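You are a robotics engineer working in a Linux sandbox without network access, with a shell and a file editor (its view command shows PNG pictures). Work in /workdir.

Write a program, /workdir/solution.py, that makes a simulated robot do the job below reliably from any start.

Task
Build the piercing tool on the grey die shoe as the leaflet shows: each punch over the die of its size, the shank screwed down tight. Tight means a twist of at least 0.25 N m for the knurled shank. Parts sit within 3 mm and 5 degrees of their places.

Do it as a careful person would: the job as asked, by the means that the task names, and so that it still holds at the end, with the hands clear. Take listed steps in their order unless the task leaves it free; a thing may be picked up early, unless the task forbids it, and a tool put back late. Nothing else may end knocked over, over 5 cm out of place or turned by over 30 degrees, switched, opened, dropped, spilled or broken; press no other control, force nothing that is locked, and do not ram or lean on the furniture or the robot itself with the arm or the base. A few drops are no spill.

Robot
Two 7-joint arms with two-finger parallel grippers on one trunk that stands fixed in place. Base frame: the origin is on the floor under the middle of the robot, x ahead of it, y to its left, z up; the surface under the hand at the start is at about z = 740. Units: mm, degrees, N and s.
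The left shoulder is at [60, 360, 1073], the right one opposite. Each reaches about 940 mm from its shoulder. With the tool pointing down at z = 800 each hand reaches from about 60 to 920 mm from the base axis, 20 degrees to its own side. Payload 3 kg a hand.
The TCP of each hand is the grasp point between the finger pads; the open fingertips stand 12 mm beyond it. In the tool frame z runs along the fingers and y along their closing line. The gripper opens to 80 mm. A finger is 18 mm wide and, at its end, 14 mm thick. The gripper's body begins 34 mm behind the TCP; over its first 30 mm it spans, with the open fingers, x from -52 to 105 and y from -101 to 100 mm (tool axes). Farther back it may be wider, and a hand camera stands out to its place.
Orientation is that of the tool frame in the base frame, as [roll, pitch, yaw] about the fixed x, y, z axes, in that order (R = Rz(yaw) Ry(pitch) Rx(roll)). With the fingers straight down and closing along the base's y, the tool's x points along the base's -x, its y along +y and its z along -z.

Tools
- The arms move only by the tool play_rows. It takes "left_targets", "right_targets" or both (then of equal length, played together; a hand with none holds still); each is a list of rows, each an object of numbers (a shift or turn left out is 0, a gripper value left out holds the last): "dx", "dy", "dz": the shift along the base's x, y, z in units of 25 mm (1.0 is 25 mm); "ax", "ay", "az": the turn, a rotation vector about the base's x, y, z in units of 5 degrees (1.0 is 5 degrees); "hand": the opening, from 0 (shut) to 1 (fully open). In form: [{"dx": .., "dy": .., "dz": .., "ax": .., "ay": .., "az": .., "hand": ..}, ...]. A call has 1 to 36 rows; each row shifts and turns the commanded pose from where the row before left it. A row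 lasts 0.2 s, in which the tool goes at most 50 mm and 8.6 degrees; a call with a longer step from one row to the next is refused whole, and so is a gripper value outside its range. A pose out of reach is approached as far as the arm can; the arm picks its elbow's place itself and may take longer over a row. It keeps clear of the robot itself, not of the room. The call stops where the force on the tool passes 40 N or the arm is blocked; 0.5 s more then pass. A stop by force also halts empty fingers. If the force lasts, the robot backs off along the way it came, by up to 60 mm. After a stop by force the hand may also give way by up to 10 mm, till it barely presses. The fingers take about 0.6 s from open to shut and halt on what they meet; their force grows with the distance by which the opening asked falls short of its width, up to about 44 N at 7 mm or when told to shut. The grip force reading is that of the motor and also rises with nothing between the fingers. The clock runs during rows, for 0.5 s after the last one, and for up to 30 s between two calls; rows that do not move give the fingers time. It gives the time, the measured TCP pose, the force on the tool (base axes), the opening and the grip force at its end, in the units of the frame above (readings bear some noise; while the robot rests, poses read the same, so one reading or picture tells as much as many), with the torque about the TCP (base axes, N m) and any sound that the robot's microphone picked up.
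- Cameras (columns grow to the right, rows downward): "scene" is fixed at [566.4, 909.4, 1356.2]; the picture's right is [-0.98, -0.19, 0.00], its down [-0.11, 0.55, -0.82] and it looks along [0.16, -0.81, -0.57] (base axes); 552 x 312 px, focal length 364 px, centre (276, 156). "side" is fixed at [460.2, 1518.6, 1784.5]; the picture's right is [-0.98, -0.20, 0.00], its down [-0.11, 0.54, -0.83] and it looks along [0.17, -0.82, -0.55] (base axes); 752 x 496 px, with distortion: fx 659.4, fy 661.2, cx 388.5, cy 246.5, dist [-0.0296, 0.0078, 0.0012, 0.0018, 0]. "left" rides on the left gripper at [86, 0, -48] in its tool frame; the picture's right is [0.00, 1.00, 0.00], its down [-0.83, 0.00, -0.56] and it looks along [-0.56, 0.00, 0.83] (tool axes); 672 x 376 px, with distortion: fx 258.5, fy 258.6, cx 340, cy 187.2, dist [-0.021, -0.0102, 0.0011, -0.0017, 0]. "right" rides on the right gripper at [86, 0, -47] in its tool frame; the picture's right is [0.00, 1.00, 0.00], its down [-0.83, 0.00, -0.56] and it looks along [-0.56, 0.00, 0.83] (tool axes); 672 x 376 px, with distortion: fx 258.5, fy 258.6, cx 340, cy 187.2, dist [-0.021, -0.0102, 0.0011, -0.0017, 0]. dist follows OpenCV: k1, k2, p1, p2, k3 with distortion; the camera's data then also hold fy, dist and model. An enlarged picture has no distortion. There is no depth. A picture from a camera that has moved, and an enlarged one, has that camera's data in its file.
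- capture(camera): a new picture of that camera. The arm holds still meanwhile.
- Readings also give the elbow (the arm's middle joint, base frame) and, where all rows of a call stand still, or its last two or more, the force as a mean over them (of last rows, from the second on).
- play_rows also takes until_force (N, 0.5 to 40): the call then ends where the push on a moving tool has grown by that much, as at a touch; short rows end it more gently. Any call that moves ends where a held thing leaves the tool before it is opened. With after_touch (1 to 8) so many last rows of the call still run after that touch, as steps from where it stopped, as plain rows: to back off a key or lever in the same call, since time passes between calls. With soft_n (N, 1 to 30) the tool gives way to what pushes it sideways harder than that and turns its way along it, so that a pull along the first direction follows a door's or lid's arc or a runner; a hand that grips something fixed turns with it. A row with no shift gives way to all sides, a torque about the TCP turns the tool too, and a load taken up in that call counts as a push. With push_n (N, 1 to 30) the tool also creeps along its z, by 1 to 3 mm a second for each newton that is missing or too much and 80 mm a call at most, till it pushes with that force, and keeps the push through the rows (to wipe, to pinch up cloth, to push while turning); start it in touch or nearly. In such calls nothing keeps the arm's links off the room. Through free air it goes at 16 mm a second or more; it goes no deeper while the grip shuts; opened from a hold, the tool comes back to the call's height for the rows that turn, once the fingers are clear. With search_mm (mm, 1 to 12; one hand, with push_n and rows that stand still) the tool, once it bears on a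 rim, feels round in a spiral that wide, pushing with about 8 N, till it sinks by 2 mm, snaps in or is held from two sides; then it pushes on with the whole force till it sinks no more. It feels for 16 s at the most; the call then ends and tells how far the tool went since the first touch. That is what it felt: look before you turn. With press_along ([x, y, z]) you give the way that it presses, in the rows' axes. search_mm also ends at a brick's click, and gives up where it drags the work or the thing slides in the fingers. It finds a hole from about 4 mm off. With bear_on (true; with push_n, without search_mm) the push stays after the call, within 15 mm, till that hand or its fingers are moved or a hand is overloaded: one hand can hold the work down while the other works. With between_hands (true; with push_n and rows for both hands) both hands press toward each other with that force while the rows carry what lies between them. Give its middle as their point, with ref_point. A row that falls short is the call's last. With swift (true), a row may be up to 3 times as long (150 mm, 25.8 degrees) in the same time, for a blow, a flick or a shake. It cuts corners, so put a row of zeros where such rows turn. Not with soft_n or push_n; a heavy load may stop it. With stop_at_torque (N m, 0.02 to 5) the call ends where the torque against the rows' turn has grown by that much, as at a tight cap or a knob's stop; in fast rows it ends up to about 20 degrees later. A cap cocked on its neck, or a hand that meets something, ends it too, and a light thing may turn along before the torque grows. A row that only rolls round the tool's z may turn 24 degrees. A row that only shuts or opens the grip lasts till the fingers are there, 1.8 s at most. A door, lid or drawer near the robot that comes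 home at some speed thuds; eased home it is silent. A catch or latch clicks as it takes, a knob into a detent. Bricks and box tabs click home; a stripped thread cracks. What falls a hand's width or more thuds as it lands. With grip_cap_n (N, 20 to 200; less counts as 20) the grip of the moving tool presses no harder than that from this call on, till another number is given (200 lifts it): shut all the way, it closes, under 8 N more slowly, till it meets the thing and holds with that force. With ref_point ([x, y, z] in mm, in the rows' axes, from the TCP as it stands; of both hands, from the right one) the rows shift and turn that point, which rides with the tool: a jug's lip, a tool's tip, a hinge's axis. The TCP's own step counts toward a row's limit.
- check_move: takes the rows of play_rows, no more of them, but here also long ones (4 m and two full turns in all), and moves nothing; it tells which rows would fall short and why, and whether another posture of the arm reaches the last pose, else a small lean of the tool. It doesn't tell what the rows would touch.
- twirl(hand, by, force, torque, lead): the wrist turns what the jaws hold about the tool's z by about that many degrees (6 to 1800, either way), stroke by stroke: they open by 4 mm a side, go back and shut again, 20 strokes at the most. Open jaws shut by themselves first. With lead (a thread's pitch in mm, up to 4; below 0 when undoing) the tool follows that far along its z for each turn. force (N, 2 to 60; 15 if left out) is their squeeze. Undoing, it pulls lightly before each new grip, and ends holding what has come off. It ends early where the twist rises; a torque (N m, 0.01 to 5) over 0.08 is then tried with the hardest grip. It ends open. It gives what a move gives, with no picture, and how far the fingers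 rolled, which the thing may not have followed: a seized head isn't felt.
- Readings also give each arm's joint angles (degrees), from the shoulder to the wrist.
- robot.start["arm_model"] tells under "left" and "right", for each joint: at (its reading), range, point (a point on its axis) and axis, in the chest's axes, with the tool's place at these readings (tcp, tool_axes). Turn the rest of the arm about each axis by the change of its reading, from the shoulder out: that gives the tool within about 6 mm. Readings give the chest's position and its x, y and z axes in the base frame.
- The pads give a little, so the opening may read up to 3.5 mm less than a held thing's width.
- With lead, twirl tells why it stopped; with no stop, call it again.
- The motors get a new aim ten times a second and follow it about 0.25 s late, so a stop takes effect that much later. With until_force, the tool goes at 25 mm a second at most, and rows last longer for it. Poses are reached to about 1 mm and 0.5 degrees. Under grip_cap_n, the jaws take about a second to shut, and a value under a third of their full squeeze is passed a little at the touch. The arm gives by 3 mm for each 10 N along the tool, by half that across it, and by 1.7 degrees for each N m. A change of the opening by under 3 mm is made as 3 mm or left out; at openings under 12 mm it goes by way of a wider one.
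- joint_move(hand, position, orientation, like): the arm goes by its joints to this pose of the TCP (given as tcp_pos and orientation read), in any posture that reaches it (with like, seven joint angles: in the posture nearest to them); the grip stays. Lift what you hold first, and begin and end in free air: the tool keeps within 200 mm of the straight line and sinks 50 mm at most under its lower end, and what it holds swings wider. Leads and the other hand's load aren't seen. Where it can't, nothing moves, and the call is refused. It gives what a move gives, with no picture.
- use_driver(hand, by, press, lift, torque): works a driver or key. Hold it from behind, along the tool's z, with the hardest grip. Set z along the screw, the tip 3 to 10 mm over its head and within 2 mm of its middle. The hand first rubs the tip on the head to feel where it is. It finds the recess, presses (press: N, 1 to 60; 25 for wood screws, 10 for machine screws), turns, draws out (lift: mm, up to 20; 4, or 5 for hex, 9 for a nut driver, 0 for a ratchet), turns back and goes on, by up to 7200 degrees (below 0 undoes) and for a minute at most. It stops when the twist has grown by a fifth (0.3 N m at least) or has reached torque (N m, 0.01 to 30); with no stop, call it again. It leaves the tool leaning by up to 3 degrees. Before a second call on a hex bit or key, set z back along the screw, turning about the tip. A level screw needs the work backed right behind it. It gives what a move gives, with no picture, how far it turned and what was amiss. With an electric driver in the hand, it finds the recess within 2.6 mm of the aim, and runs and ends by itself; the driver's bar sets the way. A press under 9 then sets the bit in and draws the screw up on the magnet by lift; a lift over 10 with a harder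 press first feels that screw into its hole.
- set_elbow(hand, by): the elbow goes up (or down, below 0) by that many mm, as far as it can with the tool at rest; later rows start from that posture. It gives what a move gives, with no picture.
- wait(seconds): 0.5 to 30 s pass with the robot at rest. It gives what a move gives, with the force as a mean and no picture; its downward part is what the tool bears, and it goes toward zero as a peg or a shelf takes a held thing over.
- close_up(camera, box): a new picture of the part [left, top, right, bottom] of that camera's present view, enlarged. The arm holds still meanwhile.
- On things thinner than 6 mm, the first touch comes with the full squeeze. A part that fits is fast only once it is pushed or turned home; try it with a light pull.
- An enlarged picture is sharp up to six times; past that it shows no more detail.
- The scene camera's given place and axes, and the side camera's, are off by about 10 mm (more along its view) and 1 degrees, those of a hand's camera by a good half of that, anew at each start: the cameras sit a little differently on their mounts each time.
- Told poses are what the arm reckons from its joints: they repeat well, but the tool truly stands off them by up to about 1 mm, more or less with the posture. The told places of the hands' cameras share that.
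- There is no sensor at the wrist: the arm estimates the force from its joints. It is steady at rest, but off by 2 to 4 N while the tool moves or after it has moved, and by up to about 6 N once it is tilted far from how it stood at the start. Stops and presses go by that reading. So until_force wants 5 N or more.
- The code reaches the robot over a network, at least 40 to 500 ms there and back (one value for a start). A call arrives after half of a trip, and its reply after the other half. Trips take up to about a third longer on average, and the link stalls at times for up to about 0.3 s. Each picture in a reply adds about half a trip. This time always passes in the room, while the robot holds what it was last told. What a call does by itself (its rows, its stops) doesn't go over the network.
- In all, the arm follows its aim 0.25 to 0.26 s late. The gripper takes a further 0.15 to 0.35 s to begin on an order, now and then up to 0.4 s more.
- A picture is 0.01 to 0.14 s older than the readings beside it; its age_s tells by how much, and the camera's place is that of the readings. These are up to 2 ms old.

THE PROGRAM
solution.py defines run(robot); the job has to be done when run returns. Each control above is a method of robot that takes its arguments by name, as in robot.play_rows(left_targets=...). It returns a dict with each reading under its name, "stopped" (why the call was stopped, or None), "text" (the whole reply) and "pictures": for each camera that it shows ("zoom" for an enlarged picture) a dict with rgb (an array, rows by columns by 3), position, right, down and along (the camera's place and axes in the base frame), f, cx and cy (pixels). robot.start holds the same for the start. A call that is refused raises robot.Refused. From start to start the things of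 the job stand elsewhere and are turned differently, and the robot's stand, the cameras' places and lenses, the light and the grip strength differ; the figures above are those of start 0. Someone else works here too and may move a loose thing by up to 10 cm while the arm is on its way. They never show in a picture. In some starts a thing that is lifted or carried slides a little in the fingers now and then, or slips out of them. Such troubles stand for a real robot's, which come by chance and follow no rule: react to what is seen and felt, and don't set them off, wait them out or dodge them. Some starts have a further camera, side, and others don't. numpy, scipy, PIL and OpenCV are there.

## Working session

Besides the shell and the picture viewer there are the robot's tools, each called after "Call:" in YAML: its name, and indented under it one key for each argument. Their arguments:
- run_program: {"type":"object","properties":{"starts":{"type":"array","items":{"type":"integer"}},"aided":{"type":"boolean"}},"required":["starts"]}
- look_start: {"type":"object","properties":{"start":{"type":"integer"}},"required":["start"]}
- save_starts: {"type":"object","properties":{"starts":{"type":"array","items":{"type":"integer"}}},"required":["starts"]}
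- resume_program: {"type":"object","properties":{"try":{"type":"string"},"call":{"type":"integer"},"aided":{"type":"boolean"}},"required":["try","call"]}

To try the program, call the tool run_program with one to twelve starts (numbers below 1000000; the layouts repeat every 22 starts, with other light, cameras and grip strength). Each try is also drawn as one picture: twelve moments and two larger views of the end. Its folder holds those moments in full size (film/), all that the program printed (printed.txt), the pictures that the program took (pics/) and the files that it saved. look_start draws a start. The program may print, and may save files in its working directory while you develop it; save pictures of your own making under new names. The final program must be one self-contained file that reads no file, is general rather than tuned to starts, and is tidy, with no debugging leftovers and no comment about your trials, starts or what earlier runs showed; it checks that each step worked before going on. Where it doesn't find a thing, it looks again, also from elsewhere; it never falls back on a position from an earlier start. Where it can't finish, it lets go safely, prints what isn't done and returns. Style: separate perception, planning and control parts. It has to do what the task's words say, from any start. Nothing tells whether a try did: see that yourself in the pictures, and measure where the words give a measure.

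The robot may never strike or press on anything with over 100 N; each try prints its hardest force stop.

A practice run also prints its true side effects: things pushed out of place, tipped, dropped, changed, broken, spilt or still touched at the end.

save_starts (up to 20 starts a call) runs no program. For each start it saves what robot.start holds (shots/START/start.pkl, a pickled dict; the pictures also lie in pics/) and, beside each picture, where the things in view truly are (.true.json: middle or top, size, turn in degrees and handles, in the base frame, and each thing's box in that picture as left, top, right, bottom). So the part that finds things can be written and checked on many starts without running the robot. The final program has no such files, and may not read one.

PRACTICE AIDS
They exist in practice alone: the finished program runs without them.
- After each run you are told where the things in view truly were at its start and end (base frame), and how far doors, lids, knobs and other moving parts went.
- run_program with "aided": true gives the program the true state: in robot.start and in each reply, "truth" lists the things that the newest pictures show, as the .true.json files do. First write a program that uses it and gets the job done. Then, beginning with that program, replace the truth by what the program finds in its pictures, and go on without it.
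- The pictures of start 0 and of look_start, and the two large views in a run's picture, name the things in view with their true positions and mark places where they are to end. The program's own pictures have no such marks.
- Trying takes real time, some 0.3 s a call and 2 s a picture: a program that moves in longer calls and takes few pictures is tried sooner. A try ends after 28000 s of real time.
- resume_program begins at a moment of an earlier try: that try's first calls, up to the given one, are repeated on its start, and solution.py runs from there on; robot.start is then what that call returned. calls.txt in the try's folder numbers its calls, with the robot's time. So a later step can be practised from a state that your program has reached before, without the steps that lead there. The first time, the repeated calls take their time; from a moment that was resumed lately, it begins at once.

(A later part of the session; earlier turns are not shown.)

Call:
run_program:
  starts: [0,1,2,3,4,5,6,7]
  aided: true

```text
start 0: the program ran to its end; ended at 1148 s after 567 calls; force stops 0; side effects: none; picture: runs/034_start0/film.png
truly, at the start (base frame, mm): stripper plate middle [631.0, 409.0, 747.0], turned -70.0 degrees; top plate middle [730.0, 269.0, 748.0], turned -89.0 degrees; guide pillar middle [820.0, -60.0, 790.0], turned -90.0 degrees; small die button middle [712.0, 110.0, 748.0], turned -68.0 degrees; blue die spring middle [838.0, 308.0, 756.0], turned -67.0 degrees; small punch middle [820.0, -160.0, 777.0], turned -90.0 degrees; guide pillar middle [820.0, -110.0, 790.0], turned -90.0 degrees; large die button middle [723.0, -19.0, 748.0], turned -93.0 degrees; blue die spring middle [853.0, 361.0, 756.0], turned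 -76.0 degrees; large punch middle [820.0, -210.0, 777.0], turned -90.0 degrees; knurled shank middle [700.0, -180.0, 772.0], turned -90.0 degrees
truly, at the end (base frame, mm): stripper plate middle [790.0, 130.0, 773.0], turned -90.0 degrees; top plate middle [790.0, 130.0, 820.0], turned -92.0 degrees; guide pillar middle [789.0, 80.0, 792.0], turned -142.0 degrees; small die button middle [790.0, 145.0, 758.0], turned -65.0 degrees; blue die spring middle [791.0, 180.0, 796.0], turned -82.0 degrees; small punch middle [791.0, 145.0, 804.0], turned 76.0 degrees; guide pillar middle [791.0, 180.0, 792.0], turned -69.0 degrees; large die button middle [790.0, 115.0, 758.0], turned -83.0 degrees; blue die spring middle [789.0, 80.0, 796.0], turned -67.0 degrees; large punch middle [790.0, 115.0, 804.0], turned -78.0 degrees; knurled shank middle [790.0, 130.0, 847.0], turned -25.0 degrees
PRACTICE DROP fit the guide pillar
Trying again to fit the guide pillar: dropped.
Trying again to fit the guide pillar: the right arm was stopped: stopped in row 16 (right hand): the held thing left the tool; the commanded pose is now the measured one.
Trying again to fit the stripper plate: the left arm was stopped: stopped in row 5 (left hand): the held thing left the tool; the commanded pose is now the measured one.
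PRACTICE DROP fit the die spring
Trying again to fit the die spring: dropped.
PRACTICE DROP fit the small punch
Trying again to fit the small punch: dropped.
The shank is tightened with 0.41 N m.
The piercing tool is built and its shank is tight.

start 1: the program ran to its end; ended at 988 s after 487 calls; force stops 0; side effects: none; picture: runs/034_start1/film.png
truly, at the start (base frame, mm): stripper plate middle [617.0, 305.0, 747.0], turned -89.0 degrees; top plate middle [690.0, 331.0, 748.0], turned -88.0 degrees; guide pillar middle [820.0, -60.0, 790.0], turned -90.0 degrees; small die button middle [627.0, -33.0, 748.0], turned -118.0 degrees; blue die spring middle [743.0, 226.0, 756.0], turned -111.0 degrees; small punch middle [820.0, -160.0, 777.0], turned -90.0 degrees; guide pillar middle [820.0, -110.0, 790.0], turned -90.0 degrees; large die button middle [676.0, 32.0, 748.0], turned -117.0 degrees; blue die spring middle [856.0, 269.0, 756.0], turned -112.0 degrees; large punch middle [820.0, -210.0, 777.0], turned -90.0 degrees; knurled shank middle [700.0, -180.0, 772.0], turned -90.0 degrees
truly, at the end (base frame, mm): stripper plate middle [790.0, 130.0, 773.0], turned -90.0 degrees; top plate middle [790.0, 130.0, 820.0], turned -92.0 degrees; guide pillar middle [791.0, 180.0, 792.0], turned -109.0 degrees; small die button middle [790.0, 144.0, 758.0], turned 62.0 degrees; blue die spring middle [789.0, 80.0, 796.0], turned -124.0 degrees; small punch middle [791.0, 145.0, 804.0], turned -66.0 degrees; guide pillar middle [789.0, 80.0, 792.0], turned -79.0 degrees; large die button middle [790.0, 115.0, 758.0], turned -102.0 degrees; blue die spring middle [791.0, 180.0, 796.0], turned -167.0 degrees; large punch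 middle [789.0, 115.0, 804.0], turned -74.0 degrees; knurled shank middle [790.0, 130.0, 847.0], turned -20.0 degrees
Trying again to fit the small die button: the left arm was stopped: stopped in row 4 (left hand): the held thing left the tool; the commanded pose is now the measured one.
PRACTICE DROP fit the guide pillar
Trying again to fit the guide pillar: dropped.
PRACTICE DROP fit the die spring
Trying again to fit the die spring: dropped.
PRACTICE DROP fit the top plate
Trying again to fit the top plate: dropped.
The shank is tightened with 0.36 N m.
The piercing tool is built and its shank is tight.

start 2: the program ran to its end; ended at 940 s after 456 calls; force stops 0; side effects: none; picture: runs/034_start2/film.png
truly, at the start (base frame, mm): stripper plate middle [674.0, 290.0, 747.0], turned -78.0 degrees; top plate middle [778.0, 420.0, 748.0], turned -90.0 degrees; guide pillar middle [820.0, -60.0, 790.0], turned -90.0 degrees; small die button middle [702.0, -32.0, 748.0], turned -100.0 degrees; blue die spring middle [746.0, 230.0, 756.0], turned -112.0 degrees; small punch middle [820.0, -160.0, 777.0], turned -90.0 degrees; guide pillar middle [820.0, -110.0, 790.0], turned -90.0 degrees; large die button middle [639.0, -109.0, 748.0], turned -100.0 degrees; blue die spring middle [855.0, 374.0, 756.0], turned -75.0 degrees; large punch middle [820.0, -210.0, 777.0], turned -90.0 degrees; knurled shank middle [700.0, -180.0, 772.0], turned -90.0 degrees
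truly, at the end (base frame, mm): stripper plate middle [790.0, 129.0, 773.0], turned -91.0 degrees; top plate middle [790.0, 130.0, 820.0], turned -92.0 degrees; guide pillar middle [791.0, 180.0, 792.0], turned -74.0 degrees; small die button middle [790.0, 145.0, 758.0], turned -89.0 degrees; blue die spring middle [789.0, 79.0, 796.0], turned -83.0 degrees; small punch middle [791.0, 145.0, 804.0], turned -61.0 degrees; guide pillar middle [789.0, 80.0, 792.0], turned -77.0 degrees; large die button middle [790.0, 115.0, 758.0], turned -64.0 degrees; blue die spring middle [791.0, 180.0, 796.0], turned -88.0 degrees; large punch middle [790.0, 115.0, 804.0], turned -81.0 degrees; knurled shank middle [790.0, 130.0, 847.0], turned -31.0 degrees
PRACTICE DROP fit the large die button
Trying again to fit the large die button: dropped.
PRACTICE DROP fit the top plate
Trying again to fit the top plate: dropped.
PRACTICE DROP fit the shank
Trying again to fit the shank: dropped.
The shank is tightened with 0.62 N m.
The piercing tool is built and its shank is tight.

start 3: the program ran to its end; ended at 784 s after 370 calls; force stops 0; side effects: none; picture: runs/034_start3/film.png
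truly, at the start (base frame, mm): stripper plate middle [617.0, 345.0, 747.0], turned -68.0 degrees; top plate middle [729.0, 333.0, 748.0], turned -112.0 degrees; guide pillar middle [820.0, -60.0, 790.0], turned -90.0 degrees; small die button middle [721.0, 54.0, 748.0], turned -84.0 degrees; blue die spring middle [865.0, 316.0, 756.0], turned -56.0 degrees; small punch middle [820.0, -160.0, 777.0], turned -90.0 degrees; guide pillar middle [820.0, -110.0, 790.0], turned -90.0 degrees; large die button middle [698.0, -16.0, 748.0], turned -90.0 degrees; blue die spring middle [824.0, 434.0, 756.0], turned -64.0 degrees; large punch middle [820.0, -210.0, 777.0], turned -90.0 degrees; knurled shank middle [700.0, -180.0, 772.0], turned -90.0 degrees
truly, at the end (base frame, mm): stripper plate middle [618.0, 345.0, 747.0], turned -70.0 degrees; top plate middle [729.0, 333.0, 748.0], turned -112.0 degrees; guide pillar middle [863.0, -65.0, 763.0], turned -94.0 degrees; small die button middle [790.0, 145.0, 758.0], turned -94.0 degrees; blue die spring middle [865.0, 316.0, 756.0], turned -56.0 degrees; small punch middle [820.0, -160.0, 777.0], turned -90.0 degrees; guide pillar middle [790.0, 180.0, 792.0], turned -68.0 degrees; large die button middle [790.0, 115.0, 758.0], turned -80.0 degrees; blue die spring middle [824.0, 434.0, 756.0], turned -64.0 degrees; large punch middle [820.0, -210.0, 777.0], turned -90.0 degrees; knurled shank middle [700.0, -180.0, 772.0], turned -90.0 degrees
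Trying again to fit the small die button: the left arm was stopped: stopped in row 5 (left hand): the held thing left the tool; the commanded pose is now the measured one.
PRACTICE DROP fit the guide pillar
Trying again to fit the guide pillar: dropped.
Trying again to fit the guide pillar: the jaws did not close on the guide pillar.
Trying again to fit the guide pillar: the guide pillar is not where it was.
Trying again to fit the guide pillar: the jaws did not close on the guide pillar.
Trying again to fit the guide pillar: the guide pillar is not where it was.
Trying again to fit the guide pillar: the guide pillar is not where it was.
Trying again to fit the guide pillar: the guide pillar is not where it was.
Trying again to fit the guide pillar: the guide pillar is not where it was.
Stopped: the guide pillar is not where it was. Not done: fit the guide pillar, fit the stripper plate, fit the die spring, fit the die spring, fit the top plate, fit the large punch, fit the small punch, fit the shank, tighten the shank.

start 4: the program ran to its end; ended at 848 s after 472 calls; force stops 0; side effects: none; picture: runs/034_start4/film.png
truly, at the start (base frame, mm): stripper plate middle [671.0, 412.0, 747.0], turned -111.0 degrees; top plate middle [766.0, 322.0, 748.0], turned -89.0 degrees; guide pillar middle [820.0, -60.0, 790.0], turned -90.0 degrees; small die button middle [631.0, 78.0, 748.0], turned -90.0 degrees; blue die spring middle [848.0, 302.0, 756.0], turned -108.0 degrees; small punch middle [820.0, -160.0, 777.0], turned -90.0 degrees; guide pillar middle [820.0, -110.0, 790.0], turned -90.0 degrees; large die button middle [724.0, 26.0, 748.0], turned -95.0 degrees; blue die spring middle [857.0, 429.0, 756.0], turned -112.0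 degrees; large punch middle [820.0, -210.0, 777.0], turned -90.0 degrees; knurled shank middle [700.0, -180.0, 772.0], turned -90.0 degrees
truly, at the end (base frame, mm): stripper plate middle [671.0, 412.0, 747.0], turned -111.0 degrees; top plate middle [766.0, 322.0, 748.0], turned -89.0 degrees; guide pillar middle [982.0, -29.0, 748.0], turned 177.0 degrees; small die button middle [790.0, 145.0, 758.0], turned -84.0 degrees; blue die spring middle [848.0, 302.0, 756.0], turned -108.0 degrees; small punch middle [820.0, -160.0, 777.0], turned -90.0 degrees; guide pillar middle [781.0, -49.0, 748.0], turned -21.0 degrees; large die button middle [790.0, 115.0, 758.0], turned -75.0 degrees; blue die spring middle [857.0, 429.0, 756.0], turned -112.0 degrees; large punch middle [820.0, -210.0, 777.0], turned -90.0 degrees; knurled shank middle [700.0, -180.0, 772.0], turned -90.0 degrees
PRACTICE DROP fit the large die button
Trying again to fit the large die button: dropped.
PRACTICE DROP fit the guide pillar
Trying again to fit the guide pillar: dropped.
Trying again to fit the guide pillar: the guide pillar is not where it was.
Trying again to fit the guide pillar: the guide pillar is not where it was.
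Trying again to fit the guide pillar: the guide pillar is not where it was.
Trying again to fit the guide pillar: the left arm was stopped: stopped in row 10 (left hand): the held thing left the tool; the commanded pose is now the measured one.
Trying again to fit the guide pillar: no hand can take the guide pillar.
Trying again to fit the guide pillar: no hand can take the guide pillar.
Stopped: no hand can take the guide pillar. Not done: fit the guide pillar, fit the guide pillar, fit the stripper plate, fit the die spring, fit the die spring, fit the top plate, fit the large punch, fit the small punch, fit the shank, tighten the shank.

start 5: the program ran to its end; ended at 931 s after 456 calls; force stops 0; side effects: none; picture: runs/034_start5/film.png
truly, at the start (base frame, mm): stripper plate middle [675.0, 410.0, 747.0], turned -80.0 degrees; top plate middle [702.0, 250.0, 748.0], turned -57.0 degrees; guide pillar middle [820.0, -60.0, 790.0], turned -90.0 degrees; small die button middle [613.0, -23.0, 748.0], turned -102.0 degrees; blue die spring middle [827.0, 318.0, 756.0], turned -75.0 degrees; small punch middle [820.0, -160.0, 777.0], turned -90.0 degrees; guide pillar middle [820.0, -110.0, 790.0], turned -90.0 degrees; large die button middle [585.0, 22.0, 748.0], turned -96.0 degrees; blue die spring middle [750.0, 441.0, 756.0], turned -112.0 degrees; large punch middle [820.0, -210.0, 777.0], turned -90.0 degrees; knurled shank middle [700.0, -180.0, 772.0], turned -90.0 degrees
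truly, at the end (base frame, mm): stripper plate middle [790.0, 129.0, 773.0], turned -91.0 degrees; top plate middle [790.0, 130.0, 820.0], turned -92.0 degrees; guide pillar middle [791.0, 180.0, 792.0], turned -72.0 degrees; blue die spring middle [791.0, 179.0, 796.0], turned -83.0 degrees; small punch middle [791.0, 145.0, 804.0], turned -64.0 degrees; guide pillar middle [789.0, 80.0, 792.0], turned 95.0 degrees; blue die spring middle [789.0, 79.0, 796.0], turned -140.0 degrees; large punch middle [789.0, 115.0, 804.0], turned -80.0 degrees; knurled shank middle [790.0, 130.0, 847.0], turned -23.0 degrees
PRACTICE DROP fit the guide pillar
Trying again to fit the guide pillar: dropped.
PRACTICE DROP fit the top plate
Trying again to fit the top plate: dropped.
PRACTICE DROP fit the large punch
Trying again to fit the large punch: dropped.
The shank is tightened with 0.48 N m.
The piercing tool is built and its shank is tight.

start 6: the program ran to its end; ended at 908 s after 478 calls; force stops 0; side effects: none; picture: runs/034_start6/film.png
truly, at the start (base frame, mm): stripper plate middle [670.0, 391.0, 747.0], turned -71.0 degrees; top plate middle [771.0, 313.0, 748.0], turned -90.0 degrees; guide pillar middle [820.0, -60.0, 790.0], turned -90.0 degrees; small die button middle [663.0, -88.0, 748.0], turned -124.0 degrees; blue die spring middle [845.0, 270.0, 756.0], turned -54.0 degrees; small punch middle [820.0, -160.0, 777.0], turned -90.0 degrees; guide pillar middle [820.0, -110.0, 790.0], turned -90.0 degrees; large die button middle [770.0, -109.0, 748.0], turned -116.0 degrees; blue die spring middle [840.0, 454.0, 756.0], turned -72.0 degrees; large punch middle [820.0, -210.0, 777.0], turned -90.0 degrees; knurled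 shank middle [700.0, -180.0, 772.0], turned -90.0 degrees
truly, at the end (base frame, mm): stripper plate middle [790.0, 130.0, 773.0], turned -90.0 degrees; top plate middle [790.0, 130.0, 820.0], turned -92.0 degrees; guide pillar middle [791.0, 180.0, 792.0], turned -71.0 degrees; small die button middle [790.0, 145.0, 758.0], turned -102.0 degrees; blue die spring middle [791.0, 180.0, 796.0], turned -78.0 degrees; small punch middle [790.0, 145.0, 804.0], turned -60.0 degrees; guide pillar middle [789.0, 80.0, 792.0], turned -78.0 degrees; blue die spring middle [789.0, 80.0, 796.0], turned -100.0 degrees; large punch middle [790.0, 115.0, 804.0], turned -126.0 degrees; knurled shank middle [790.0, 130.0, 847.0], turned -21.0 degrees
PRACTICE DROP fit the stripper plate
Trying again to fit the stripper plate: dropped.
Trying again to fit the stripper plate: the left arm was stopped: stopped in row 5 (left hand): the held thing left the tool; the commanded pose is now the measured one.
PRACTICE DROP fit the top plate
Trying again to fit the top plate: dropped.
PRACTICE DROP fit the large punch
Trying again to fit the large punch: dropped.
The shank is tightened with 0.44 N m.
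The piercing tool is built and its shank is tight.

start 7: the program ran to its end; ended at 988 s after 538 calls; force stops 0; side effects: none; picture: runs/034_start7/film.png
truly, at the start (base frame, mm): stripper plate middle [654.0, 273.0, 747.0], turned -89.0 degrees; top plate middle [769.0, 418.0, 748.0], turned -109.0 degrees; guide pillar middle [820.0, -60.0, 790.0], turned -90.0 degrees; small die button middle [765.0, -25.0, 748.0], turned -101.0 degrees; blue die spring middle [814.0, 276.0, 756.0], turned -100.0 degrees; small punch middle [820.0, -160.0, 777.0], turned -90.0 degrees; guide pillar middle [820.0, -110.0, 790.0], turned -90.0 degrees; large die button middle [667.0, -66.0, 748.0], turned -93.0 degrees; blue die spring middle [862.0, 382.0, 756.0], turned -74.0 degrees; large punch middle [820.0, -210.0, 777.0], turned -90.0 degrees; knurled shank middle [700.0, -180.0, 772.0], turned -90.0 degrees
truly, at the end (base frame, mm): stripper plate middle [790.0, 130.0, 773.0], turned -91.0 degrees; top plate middle [790.0, 130.0, 820.0], turned -92.0 degrees; guide pillar middle [791.0, 180.0, 792.0], turned -71.0 degrees; small die button middle [790.0, 145.0, 758.0], turned -123.0 degrees; blue die spring middle [789.0, 80.0, 796.0], turned -44.0 degrees; small punch middle [791.0, 145.0, 804.0], turned -58.0 degrees; guide pillar middle [789.0, 80.0, 792.0], turned -79.0 degrees; large die button middle [790.0, 115.0, 758.0], turned -76.0 degrees; blue die spring middle [791.0, 180.0, 796.0], turned -86.0 degrees; large punch middle [790.0, 115.0, 804.0], turned -76.0 degrees; knurled shank middle [790.0, 130.0, 847.0], turned 159.0 degrees
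PRACTICE DROP fit the stripper plate
Trying again to fit the stripper plate: dropped.
PRACTICE DROP fit the die spring
Trying again to fit the die spring: dropped.
PRACTICE DROP fit the shank
Trying again to fit the shank: dropped.
The shank is tightened with 0.55 N m.
The piercing tool is built and its shank is tight.
```

```bash
cd /workdir; for s in 0 1 2 5 6 7; do echo "== $s"; grep "RECOVER\|STOPOVER\|PLAN.*lean [1-9][0-9]\|wring" runs/034_start$s/log.txt | cut -c8-150 ; done; echo == 3; sed -n '/PRACTICE DROP fit the guide/,$p' runs/034_start3/log.txt | grep -v "settle\|travel\| lead \|follow guide" | cut -c1-165 | head -42
```

```text
== 0
#173 RECOVER guide pillar 0.00 [ 735.7  -108.38  747.5 ] b80 l90 err[-0.3  -0.38 -0.5 ] tilt90
#198 PLAN guide pillar right cost 112 twist -57 tilt 12 at [741.29 -76.88 754.61] w16 lean 90 STOPOVER [ 751.93 -515.02  747.5 ] lean 90
#216 PLAN guide pillar right cost 22 twist -165 tilt 44 at [ 681.8  -480.88  755.88] w16 lean 90 
#240 RECOVER guide pillar 0.00 [ 785.94 -235.68  747.5 ] b84 l90 err[-0.06  0.32 -0.5 ] tilt90
#240 PLAN guide pillar right cost 98 twist -77 tilt 0 at [ 782.74 -267.52  753.  ] w16 lean 90 STOPOVER [ 751.93 -515.02  747.5 ] lean 90
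#258 PLAN guide pillar right cost 22 twist -165 tilt 44 at [ 681.8  -480.88  755.88] w16 lean 90 
#299 RECOVER stripper plate 0.00 [630.21 408.22 746.2 ] b-171 l0 err[-0.79  0.22 -0.8 ] tilt0
#339 RECOVER die spring 0.00 [879.26 338.68 753.7 ] b27 l90 err[ 0.26 -0.32 -1.3 ] tilt90
#358 PLAN die spring left cost 83 twist -151 tilt 44 at [875.7  336.85 755.88] w28.5 lean 90 STOPOVER [692.59 486.12 746.6 ] lean 30
#470 RECOVER small punch 0.00 [ 755.55 -161.56  744.95] b-132 l88 err[-0.45 -0.56 -0.05] tilt87
#470 PLAN small punch right cost 107 twist -32 tilt 0 at [ 752.21 -165.27  753.  ] w8 lean 88 STOPOVER [ 740.18 -509.3   743.51] lean 88
#487 PLAN small punch right cost 38 twist -165 tilt 44 at [ 683.14 -481.53  755.88] w13 lean 88 
#563   wring 0.41 l [789.9 129.7 846.6] h-88 t-0.3 r-0.1 F[-0.5  0.8 -0.6] w61.0
== 1
#141 RECOVER small die button 0.00 [657.26  27.78 747.95] b180 l0 err[-0.74  0.78 -0.05] tilt180
#193 RECOVER guide pillar 0.00 [819.97 -60.17 789.95] b174 l0 err[-0.03 -0.17 -0.05] tilt0
#279 RECOVER die spring 0.00 [707.31 208.78 755.95] b76 l0 err[-0.69  0.78 -0.05] tilt0
#339 RECOVER top plate 0.00 [702.12 333.54 747.65] b-168 l0 err[-0.88  0.54 -0.35] tilt0
#483   wring 0.36 l [789.9 129.6 847. ] h-88 t0.3 r-0.0 F[-0.1  0.2 -0.5] w61.4
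== 2
#109 RECOVER large die button 0.00 [ 623.82 -117.36  747.61] b1 l0 err[-0.18  0.64 -0.39] tilt0
#297 RECOVER top plate 0.00 [767.42 416.02 747.31] b-143 l0 err[ 0.42  0.02 -0.69] tilt0
#386 RECOVER shank 0.00 [ 698.78 -180.27  771.61] b-74 l0 err[-0.22 -0.27 -0.39] tilt0
#452   wring 0.62 l [789.8 129.5 847.2] h-96 t0.3 r-0.0 F[-1.2  0.2 -1.5] w61.1
== 5
#194 RECOVER guide pillar 0.00 [717.83 -78.58 747.79] b160 l90 err[-0.17  0.42 -0.21] tilt90
#194 PLAN guide pillar left cost 26 twist -166 tilt 44 at [687.8  -67.52 756.17] w16 lean 90 
#305 RECOVER top plate 0.00 [696.94 269.93 747.49] b-124 l0 err[-0.06 -0.07 -0.51] tilt0
#338 RECOVER large punch 0.00 [ 813.95 -213.04  800.91] b153 l2 err[4.95 0.96 3.91] tilt0
#452   wring 0.48 l [789.8 131.6 846.3] h-91 t0.3 r0.1 F[-0.3 -1.6  0.2] w61.4
== 6
#210 RECOVER stripper plate 0.00 [662.01 381.74 746.52] b-160 l0 err[ 0.01 -0.26 -0.48] tilt0
#229 RECOVER stripper plate 0.00 [663.91 381.98 746.52] b22 l0 err[-0.09 -0.02 -0.48] tilt0
#309 RECOVER top plate 0.00 [767.17 323.93 747.52] b-141 l0 err[ 0.17 -0.07 -0.48] tilt0
#359 RECOVER large punch 0.00 [ 738.88 -136.8   747.27] b-34 l88 err[-0.12  0.2   0.27] tilt87
#359 PLAN large punch right cost 97 twist -129 tilt 0 at [ 764.04 -153.98  753.32] w17 lean 88 STOPOVER [ 701.9  -460.47  745.83] lean 88
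#372 PLAN large punch right cost 31 twist -165 tilt 44 at [ 643.23 -436.33  756.21] w17 lean 88 
#474   wring 0.44 l [790.1 129.7 846.7] h-88 t0.1 r0.0 F[ 0.2 -1.5 -1.6] w61.2
== 7
#231 RECOVER stripper plate 0.00 [648.57 277.93 746.61] b178 l0 err[-0.43 -0.07 -0.39] tilt0
#272 RECOVER die spring 0.00 [803.93 257.17 755.91] b-164 l0 err[-0.07  0.17 -0.09] tilt0
#435 RECOVER shank 0.00 [ 628.85 -157.86  765.91] b-44 l180 err[-0.15  0.14 -0.09] tilt180
#435 PLAN shank right cost 128 twist -177 tilt 44 at [ 628.85 -157.86  770.41] w47.6 lean 180 STOPOVER [ 668.16 -446.59  785.05] lean 136
#453 PLAN shank right cost 97 twist -166 tilt 44 at [ 663.04 -444.48  763.24] w47.6 lean 116 STOPOVER [ 675.69 -449.69  752.86] lean 61
#469 PLAN shank right cost 29 twist -165 tilt 0 at [ 651.49 -439.73  776.28] w25 lean 41 
#534   wring 0.55 l [789.9 130.6 846.8] h-106 t0.0 r0.1 F[ 0.4 -2.1 -0.3] w61.4
== 3
PRACTICE DROP fit the guide pillar
Trying again to fit the guide pillar: dropped.
 368.9 #190   in hole None
 368.9 #190   hole guide pillar 0.05 n147 [818.94 -59.03 743.31] d[-0.95  1.25 -0.57] y-89.8 l0.6 err[-0.83 50.54 -0.69] tilt0
 368.9 #190   hole guide pillar 0.08 n147 [821.36 -59.11 744.19] d[1.48 1.17 0.32] y-89.8 l1.1 err[ 0.75 50.3   0.18] tilt0
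 434.4 #239   follow apart 65 0.27 [864.94 -64.13 762.79] b3 l110 
 441.4 #241   follow apart 57 0.34 [557.28 385.75 754.01] b90 l90 
 441.4 #241 RECOVER guide pillar 0.00 [557.28 385.75 754.01] b90 l90 err[-305.72  450.75   -8.99] tilt112
 441.4 #241 PLAN guide pillar left cost 38 twist -180 tilt 43 at [ 820.45 -109.4   823.88] w16 lean 0 
 450.0 #243   fit guide pillar 0.61 n101 [ 819.74 -110.28  744.59] d[-0.71 -0.88  0.72] y-89.8 l0.1 err[-0.2  -0.27  0.59] tilt0
 457.2 #246   grip l [ 819.6 -109.8  823.9] h148 t42.9 r-0.1 F[ 1.9  1.4 -0.1] w15.6 23.0 M [-0.25 -0.16 -0.1 ]
 457.2 #247   fit guide pillar 0.50 n77 [ 820.08 -109.98  744.75] d[0.38 0.19 0.88] y-89.8 l0.1 err[0.12 0.02 0.75] tilt0
 457.2 #247   took l [ 819.6 -109.8  823.9] h148 t42.9 r-0.1 F[ 1.9  1.4 -0.1] w15.6 grip 23.0 held [-55.07   0.27  58.45]
 464.0 #250   held guide pillar 0.60 n103 [792.46 179.32 779.17] d[ 0.54 -0.15  0.82] y-68.5 l0.6 err[0.02 0.58 1.17] tilt0
 464.0 #251   guide die shoe 0.60 n336 [789.69 129.58 739.37] d[-0.18 -0.12 -0.51] y-89.9 l0.3
 472.5 #256   push 6 l [790.2 179.5 833.6] h170 t42.8 r-0.3 F[-0.5  0.2 -2.2] w15.6
 474.8 #257   push 6 l [790.4 179.6 826.1] h170 t42.7 r-0.1 F[ 1.  -0.1  6. ] w15.6
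 477.1 #258   push 1 l [790.5 179.6 826.2] h170 t42.5 r-0.1 F[ 0.5 -0.3 -0.4] w15.6
 482.8 #262   fit guide pillar 0.69 n95 [790.16 179.77 746.73] d[0.31 0.07 0.86] y-90.0 l0.0 err[ 0.17 -0.19  0.73] tilt0
 482.8 #262 PLAN guide pillar left cost 125 twist -97 tilt 20 at [557.25 417.75 755.73] w16 lean 90 STOPOVER [747.6  512.89 777.76] lean 110
 489.8 #264   fit guide pillar 0.36 n170 [558.8  345.81 754.04] d[ 1.5   6.07 -0.04] y-89.9 l90.1 err[-231.23  211.81  -38.04] tilt0
 500.0 #269   grip l [558.7 423.5 755.5] h-90 t20.3 r-0.1 F[ 0.5 -3.6  1.1] w0.0 18.6 M [0.36 0.13 0.06]
Trying again to fit the guide pillar: the jaws did not close on the guide pillar.
 520.5 #279   follow apart 76 0.24 [863.02 -73.85 760.46] b14 l107 
 528.3 #281   follow apart 51 0.35 [549.24 392.6  751.73] b90 l90 
 528.3 #281 RECOVER guide pillar 0.00 [549.24 392.6  747.88] b90 l90 err[-240.76  212.6   -44.12] tilt0
 528.3 #281 PLAN guide pillar left cost 49 twist 82 tilt 44 at [549.24 424.6  756.26] w16 lean 90 
 541.0 #284   fit guide pillar 0.30 n182 [542.14 343.93 747.93] d[-7.11 -2.67  0.05] y90.2 l90.0 err[-247.85  209.93  -44.07] tilt0
Trying again to fit the guide pillar: the guide pillar is not where it was.
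 559.7 #293   follow apart 75 0.23 [863.02 -75.39 760.22] b16 l107 
 566.0 #295   follow apart 51 0.24 [534.55  13.15 745.84] b90 l91 
 572.8 #297   follow apart 52 0.34 [549.17 389.48 753.14] b90 l90 
 572.8 #297 RECOVER guide pillar 0.00 [549.17 389.48 747.88] b90 l90 err[-240.83  209.48  -44.12] tilt0
 572.8 #297 PLAN guide pillar left cost 50 twist -90 tilt 44 at [549.18 357.48 756.26] w16 lean 90 
 580.4 #299   fit guide pillar 0.37 n163 [557.67 434.12 748.01] d[ 8.51 -1.36  0.13] y89.2 l90.0 err[-232.61  208.13  -44.  ] tilt0
 590.2 #304   grip l [557.6 356.2 755.9] h-90 t43.8 r0.1 F[-0.5 -0.9  1. ] w0.0 17.1 M [0.04 0.02 0.  ]
Trying again to fit the guide pillar: the jaws did not close on the guide pillar.
 610.5 #314   follow apart 58 0.23 [880.01 -99.29 747.97] b59 l89 
 618.3 #316   follow apart 49 0.35 [549.94 416.3  749.36] b-90 l90 
 618.3 #316 RECOVER guide pillar 0.00 [549.94 416.3  747.88] b-90 l90 err[-240.06  236.3   -44.12] tilt0
 618.3 #316 PLAN guide pillar left cost 49 twist 80 tilt 44 at [549.93 448.3  756.26] w16 lean 90 
 631.8 #319   fit guide pillar 0.32 n163 [557.97 373.36 747.97] d[8.02 3.06 0.09] y90.1 l90.0 err[-232.01  239.36  -44.02] tilt0
```

```bash
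cd /workdir && sed -n '/PRACTICE DROP fit the guide/,$p' runs/034_start4/log.txt | grep -v "settle\|travel\| lead \|follow guide" | cut -c1-165 | head -36
```

```text
PRACTICE DROP fit the guide pillar
Trying again to fit the guide pillar: dropped.
 403.3 #199   in hole None
 403.3 #199   hole guide pillar 0.03 n150 [819.84 -58.34 745.81] d[-1.28  0.82  1.53] y-90.0 l0.7 err[ 0.42 51.55  1.81] tilt0
 403.3 #199   hole guide pillar 0.01 n147 [820.54 -59.89 744.59] d[-0.57 -0.73  0.31] y-90.0 l0.3 err[ 0.68 50.33  0.59] tilt0
 432.3 #218   follow apart 53 0.29 [527.1  245.   785.69] b110 l1 
 432.3 #218 RECOVER guide pillar 0.00 [527.1  245.   786.28] b96 l0 err[-292.9   355.     -3.72] tilt0
 432.3 #218 PLAN guide pillar left cost 1 twist 0 tilt 0 at [527.1  245.   820.28] w16 lean 0 
 439.9 #220   fit guide pillar 0.01 n188 [525.24 246.32 740.28] d[-1.86  1.32 -0.  ] y109.8 l0.0 err[-294.75  356.3    -3.72] tilt0
Trying again to fit the guide pillar: the guide pillar is not where it was.
 454.0 #230   follow apart 55 0.28 [532.02 391.26 766.5 ] b97 l55 
 454.0 #230 RECOVER guide pillar 0.00 [532.02 391.26 766.5 ] b97 l55 err[-287.98  501.26  -23.5 ] tilt0
 454.0 #230 PLAN guide pillar left cost 15 twist -90 tilt -12 at [528.67 417.17 784.97] w16 lean 55 
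 460.4 #232   fit guide pillar 0.18 n84 [533.4  350.11 740.32] d[-3.43 -3.89  0.38] y100.4 l54.7 err[-293.38  497.02  -23.07] tilt0
Trying again to fit the guide pillar: the guide pillar is not where it was.
 476.0 #243   follow apart 68 0.38 [537.23 578.16 759.1 ] b80 l99 
 476.0 #243 RECOVER guide pillar 0.00 [537.23 578.16 759.1 ] b80 l99 err[-282.77  688.16  -30.9 ] tilt0
 476.0 #243 PLAN guide pillar left cost 27 twist -121 tilt 35 at [531.94 546.96 763.87] w16 lean 99 
 484.5 #245   fit guide pillar 0.09 n184 [546.05 619.09 752.04] d[ 1.22 -3.92 -0.2 ] y-95.9 l81.4 err[-278.63  683.84  -31.1 ] tilt0
Trying again to fit the guide pillar: the guide pillar is not where it was.
 537.5 #287 RECOVER guide pillar None
 537.5 #287 PLAN guide pillar left cost 39 twist -180 tilt 43 at [ 821.14 -109.73  824.28] w16 lean 0 
 548.7 #290   fit guide pillar 0.53 n106 [ 821.56 -109.21  745.6 ] d[0.42 0.52 1.32] y-90.1 l0.1 err[1.6 0.7 1.6] tilt0
 558.7 #295   grip l [ 821.5 -108.9  823.9] h148 t43.0 r-0.1 F[-0.9 -0.5 -0.1] w15.6 22.2 M [-0.13 -0.28 -0.02]
 558.7 #296   fit guide pillar 0.50 n82 [ 822.35 -108.84  745.95] d[1.05 0.37 1.66] y-90.1 l0.2 err[2.35 1.   1.95] tilt0
 558.7 #296   took l [ 821.5 -108.9  823.9] h148 t43.0 r-0.1 F[-0.9 -0.5 -0.1] w15.6 grip 22.2 held [-54.32   0.15  58.19]
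 561.1 #298   ! ['heard: thud', 'stopped in row 10 (left hand): the held thing left the tool; the commanded pose is now the measured one']
Trying again to fit the guide pillar: the left arm was stopped: stopped in row 10 (left hand): the held thing left the tool; the commanded pose is now the measured o
 579.7 #303   in hole None
 579.7 #303   hole guide pillar 0.07 n149 [ 821.32 -108.87  743.67] d[ 0.02  0.34 -0.61] y-90.1 l0.7 err[ 39.78 -59.66  41.66] tilt90
 579.7 #303   hole guide pillar 0.03 n149 [ 819.83 -110.36  744.09] d[-1.47 -1.15 -0.19] y-90.1 l0.6 err[ 39.25 -61.11  42.09] tilt90
 602.5 #314   follow apart 48 0.61 [782.21 -48.38 748.36] b69 l90 
 602.5 #314 RECOVER guide pillar 0.00 [782.21 -48.38 748.28] b69 l90 err[1.21 0.62 0.28] tilt90
 663.4 #354   follow apart 66 0.14 [726.54 299.14 747.56] b92 l88 
 673.5 #357 RECOVER guide pillar None
Trying again to fit the guide pillar: no hand can take the guide pillar.
```

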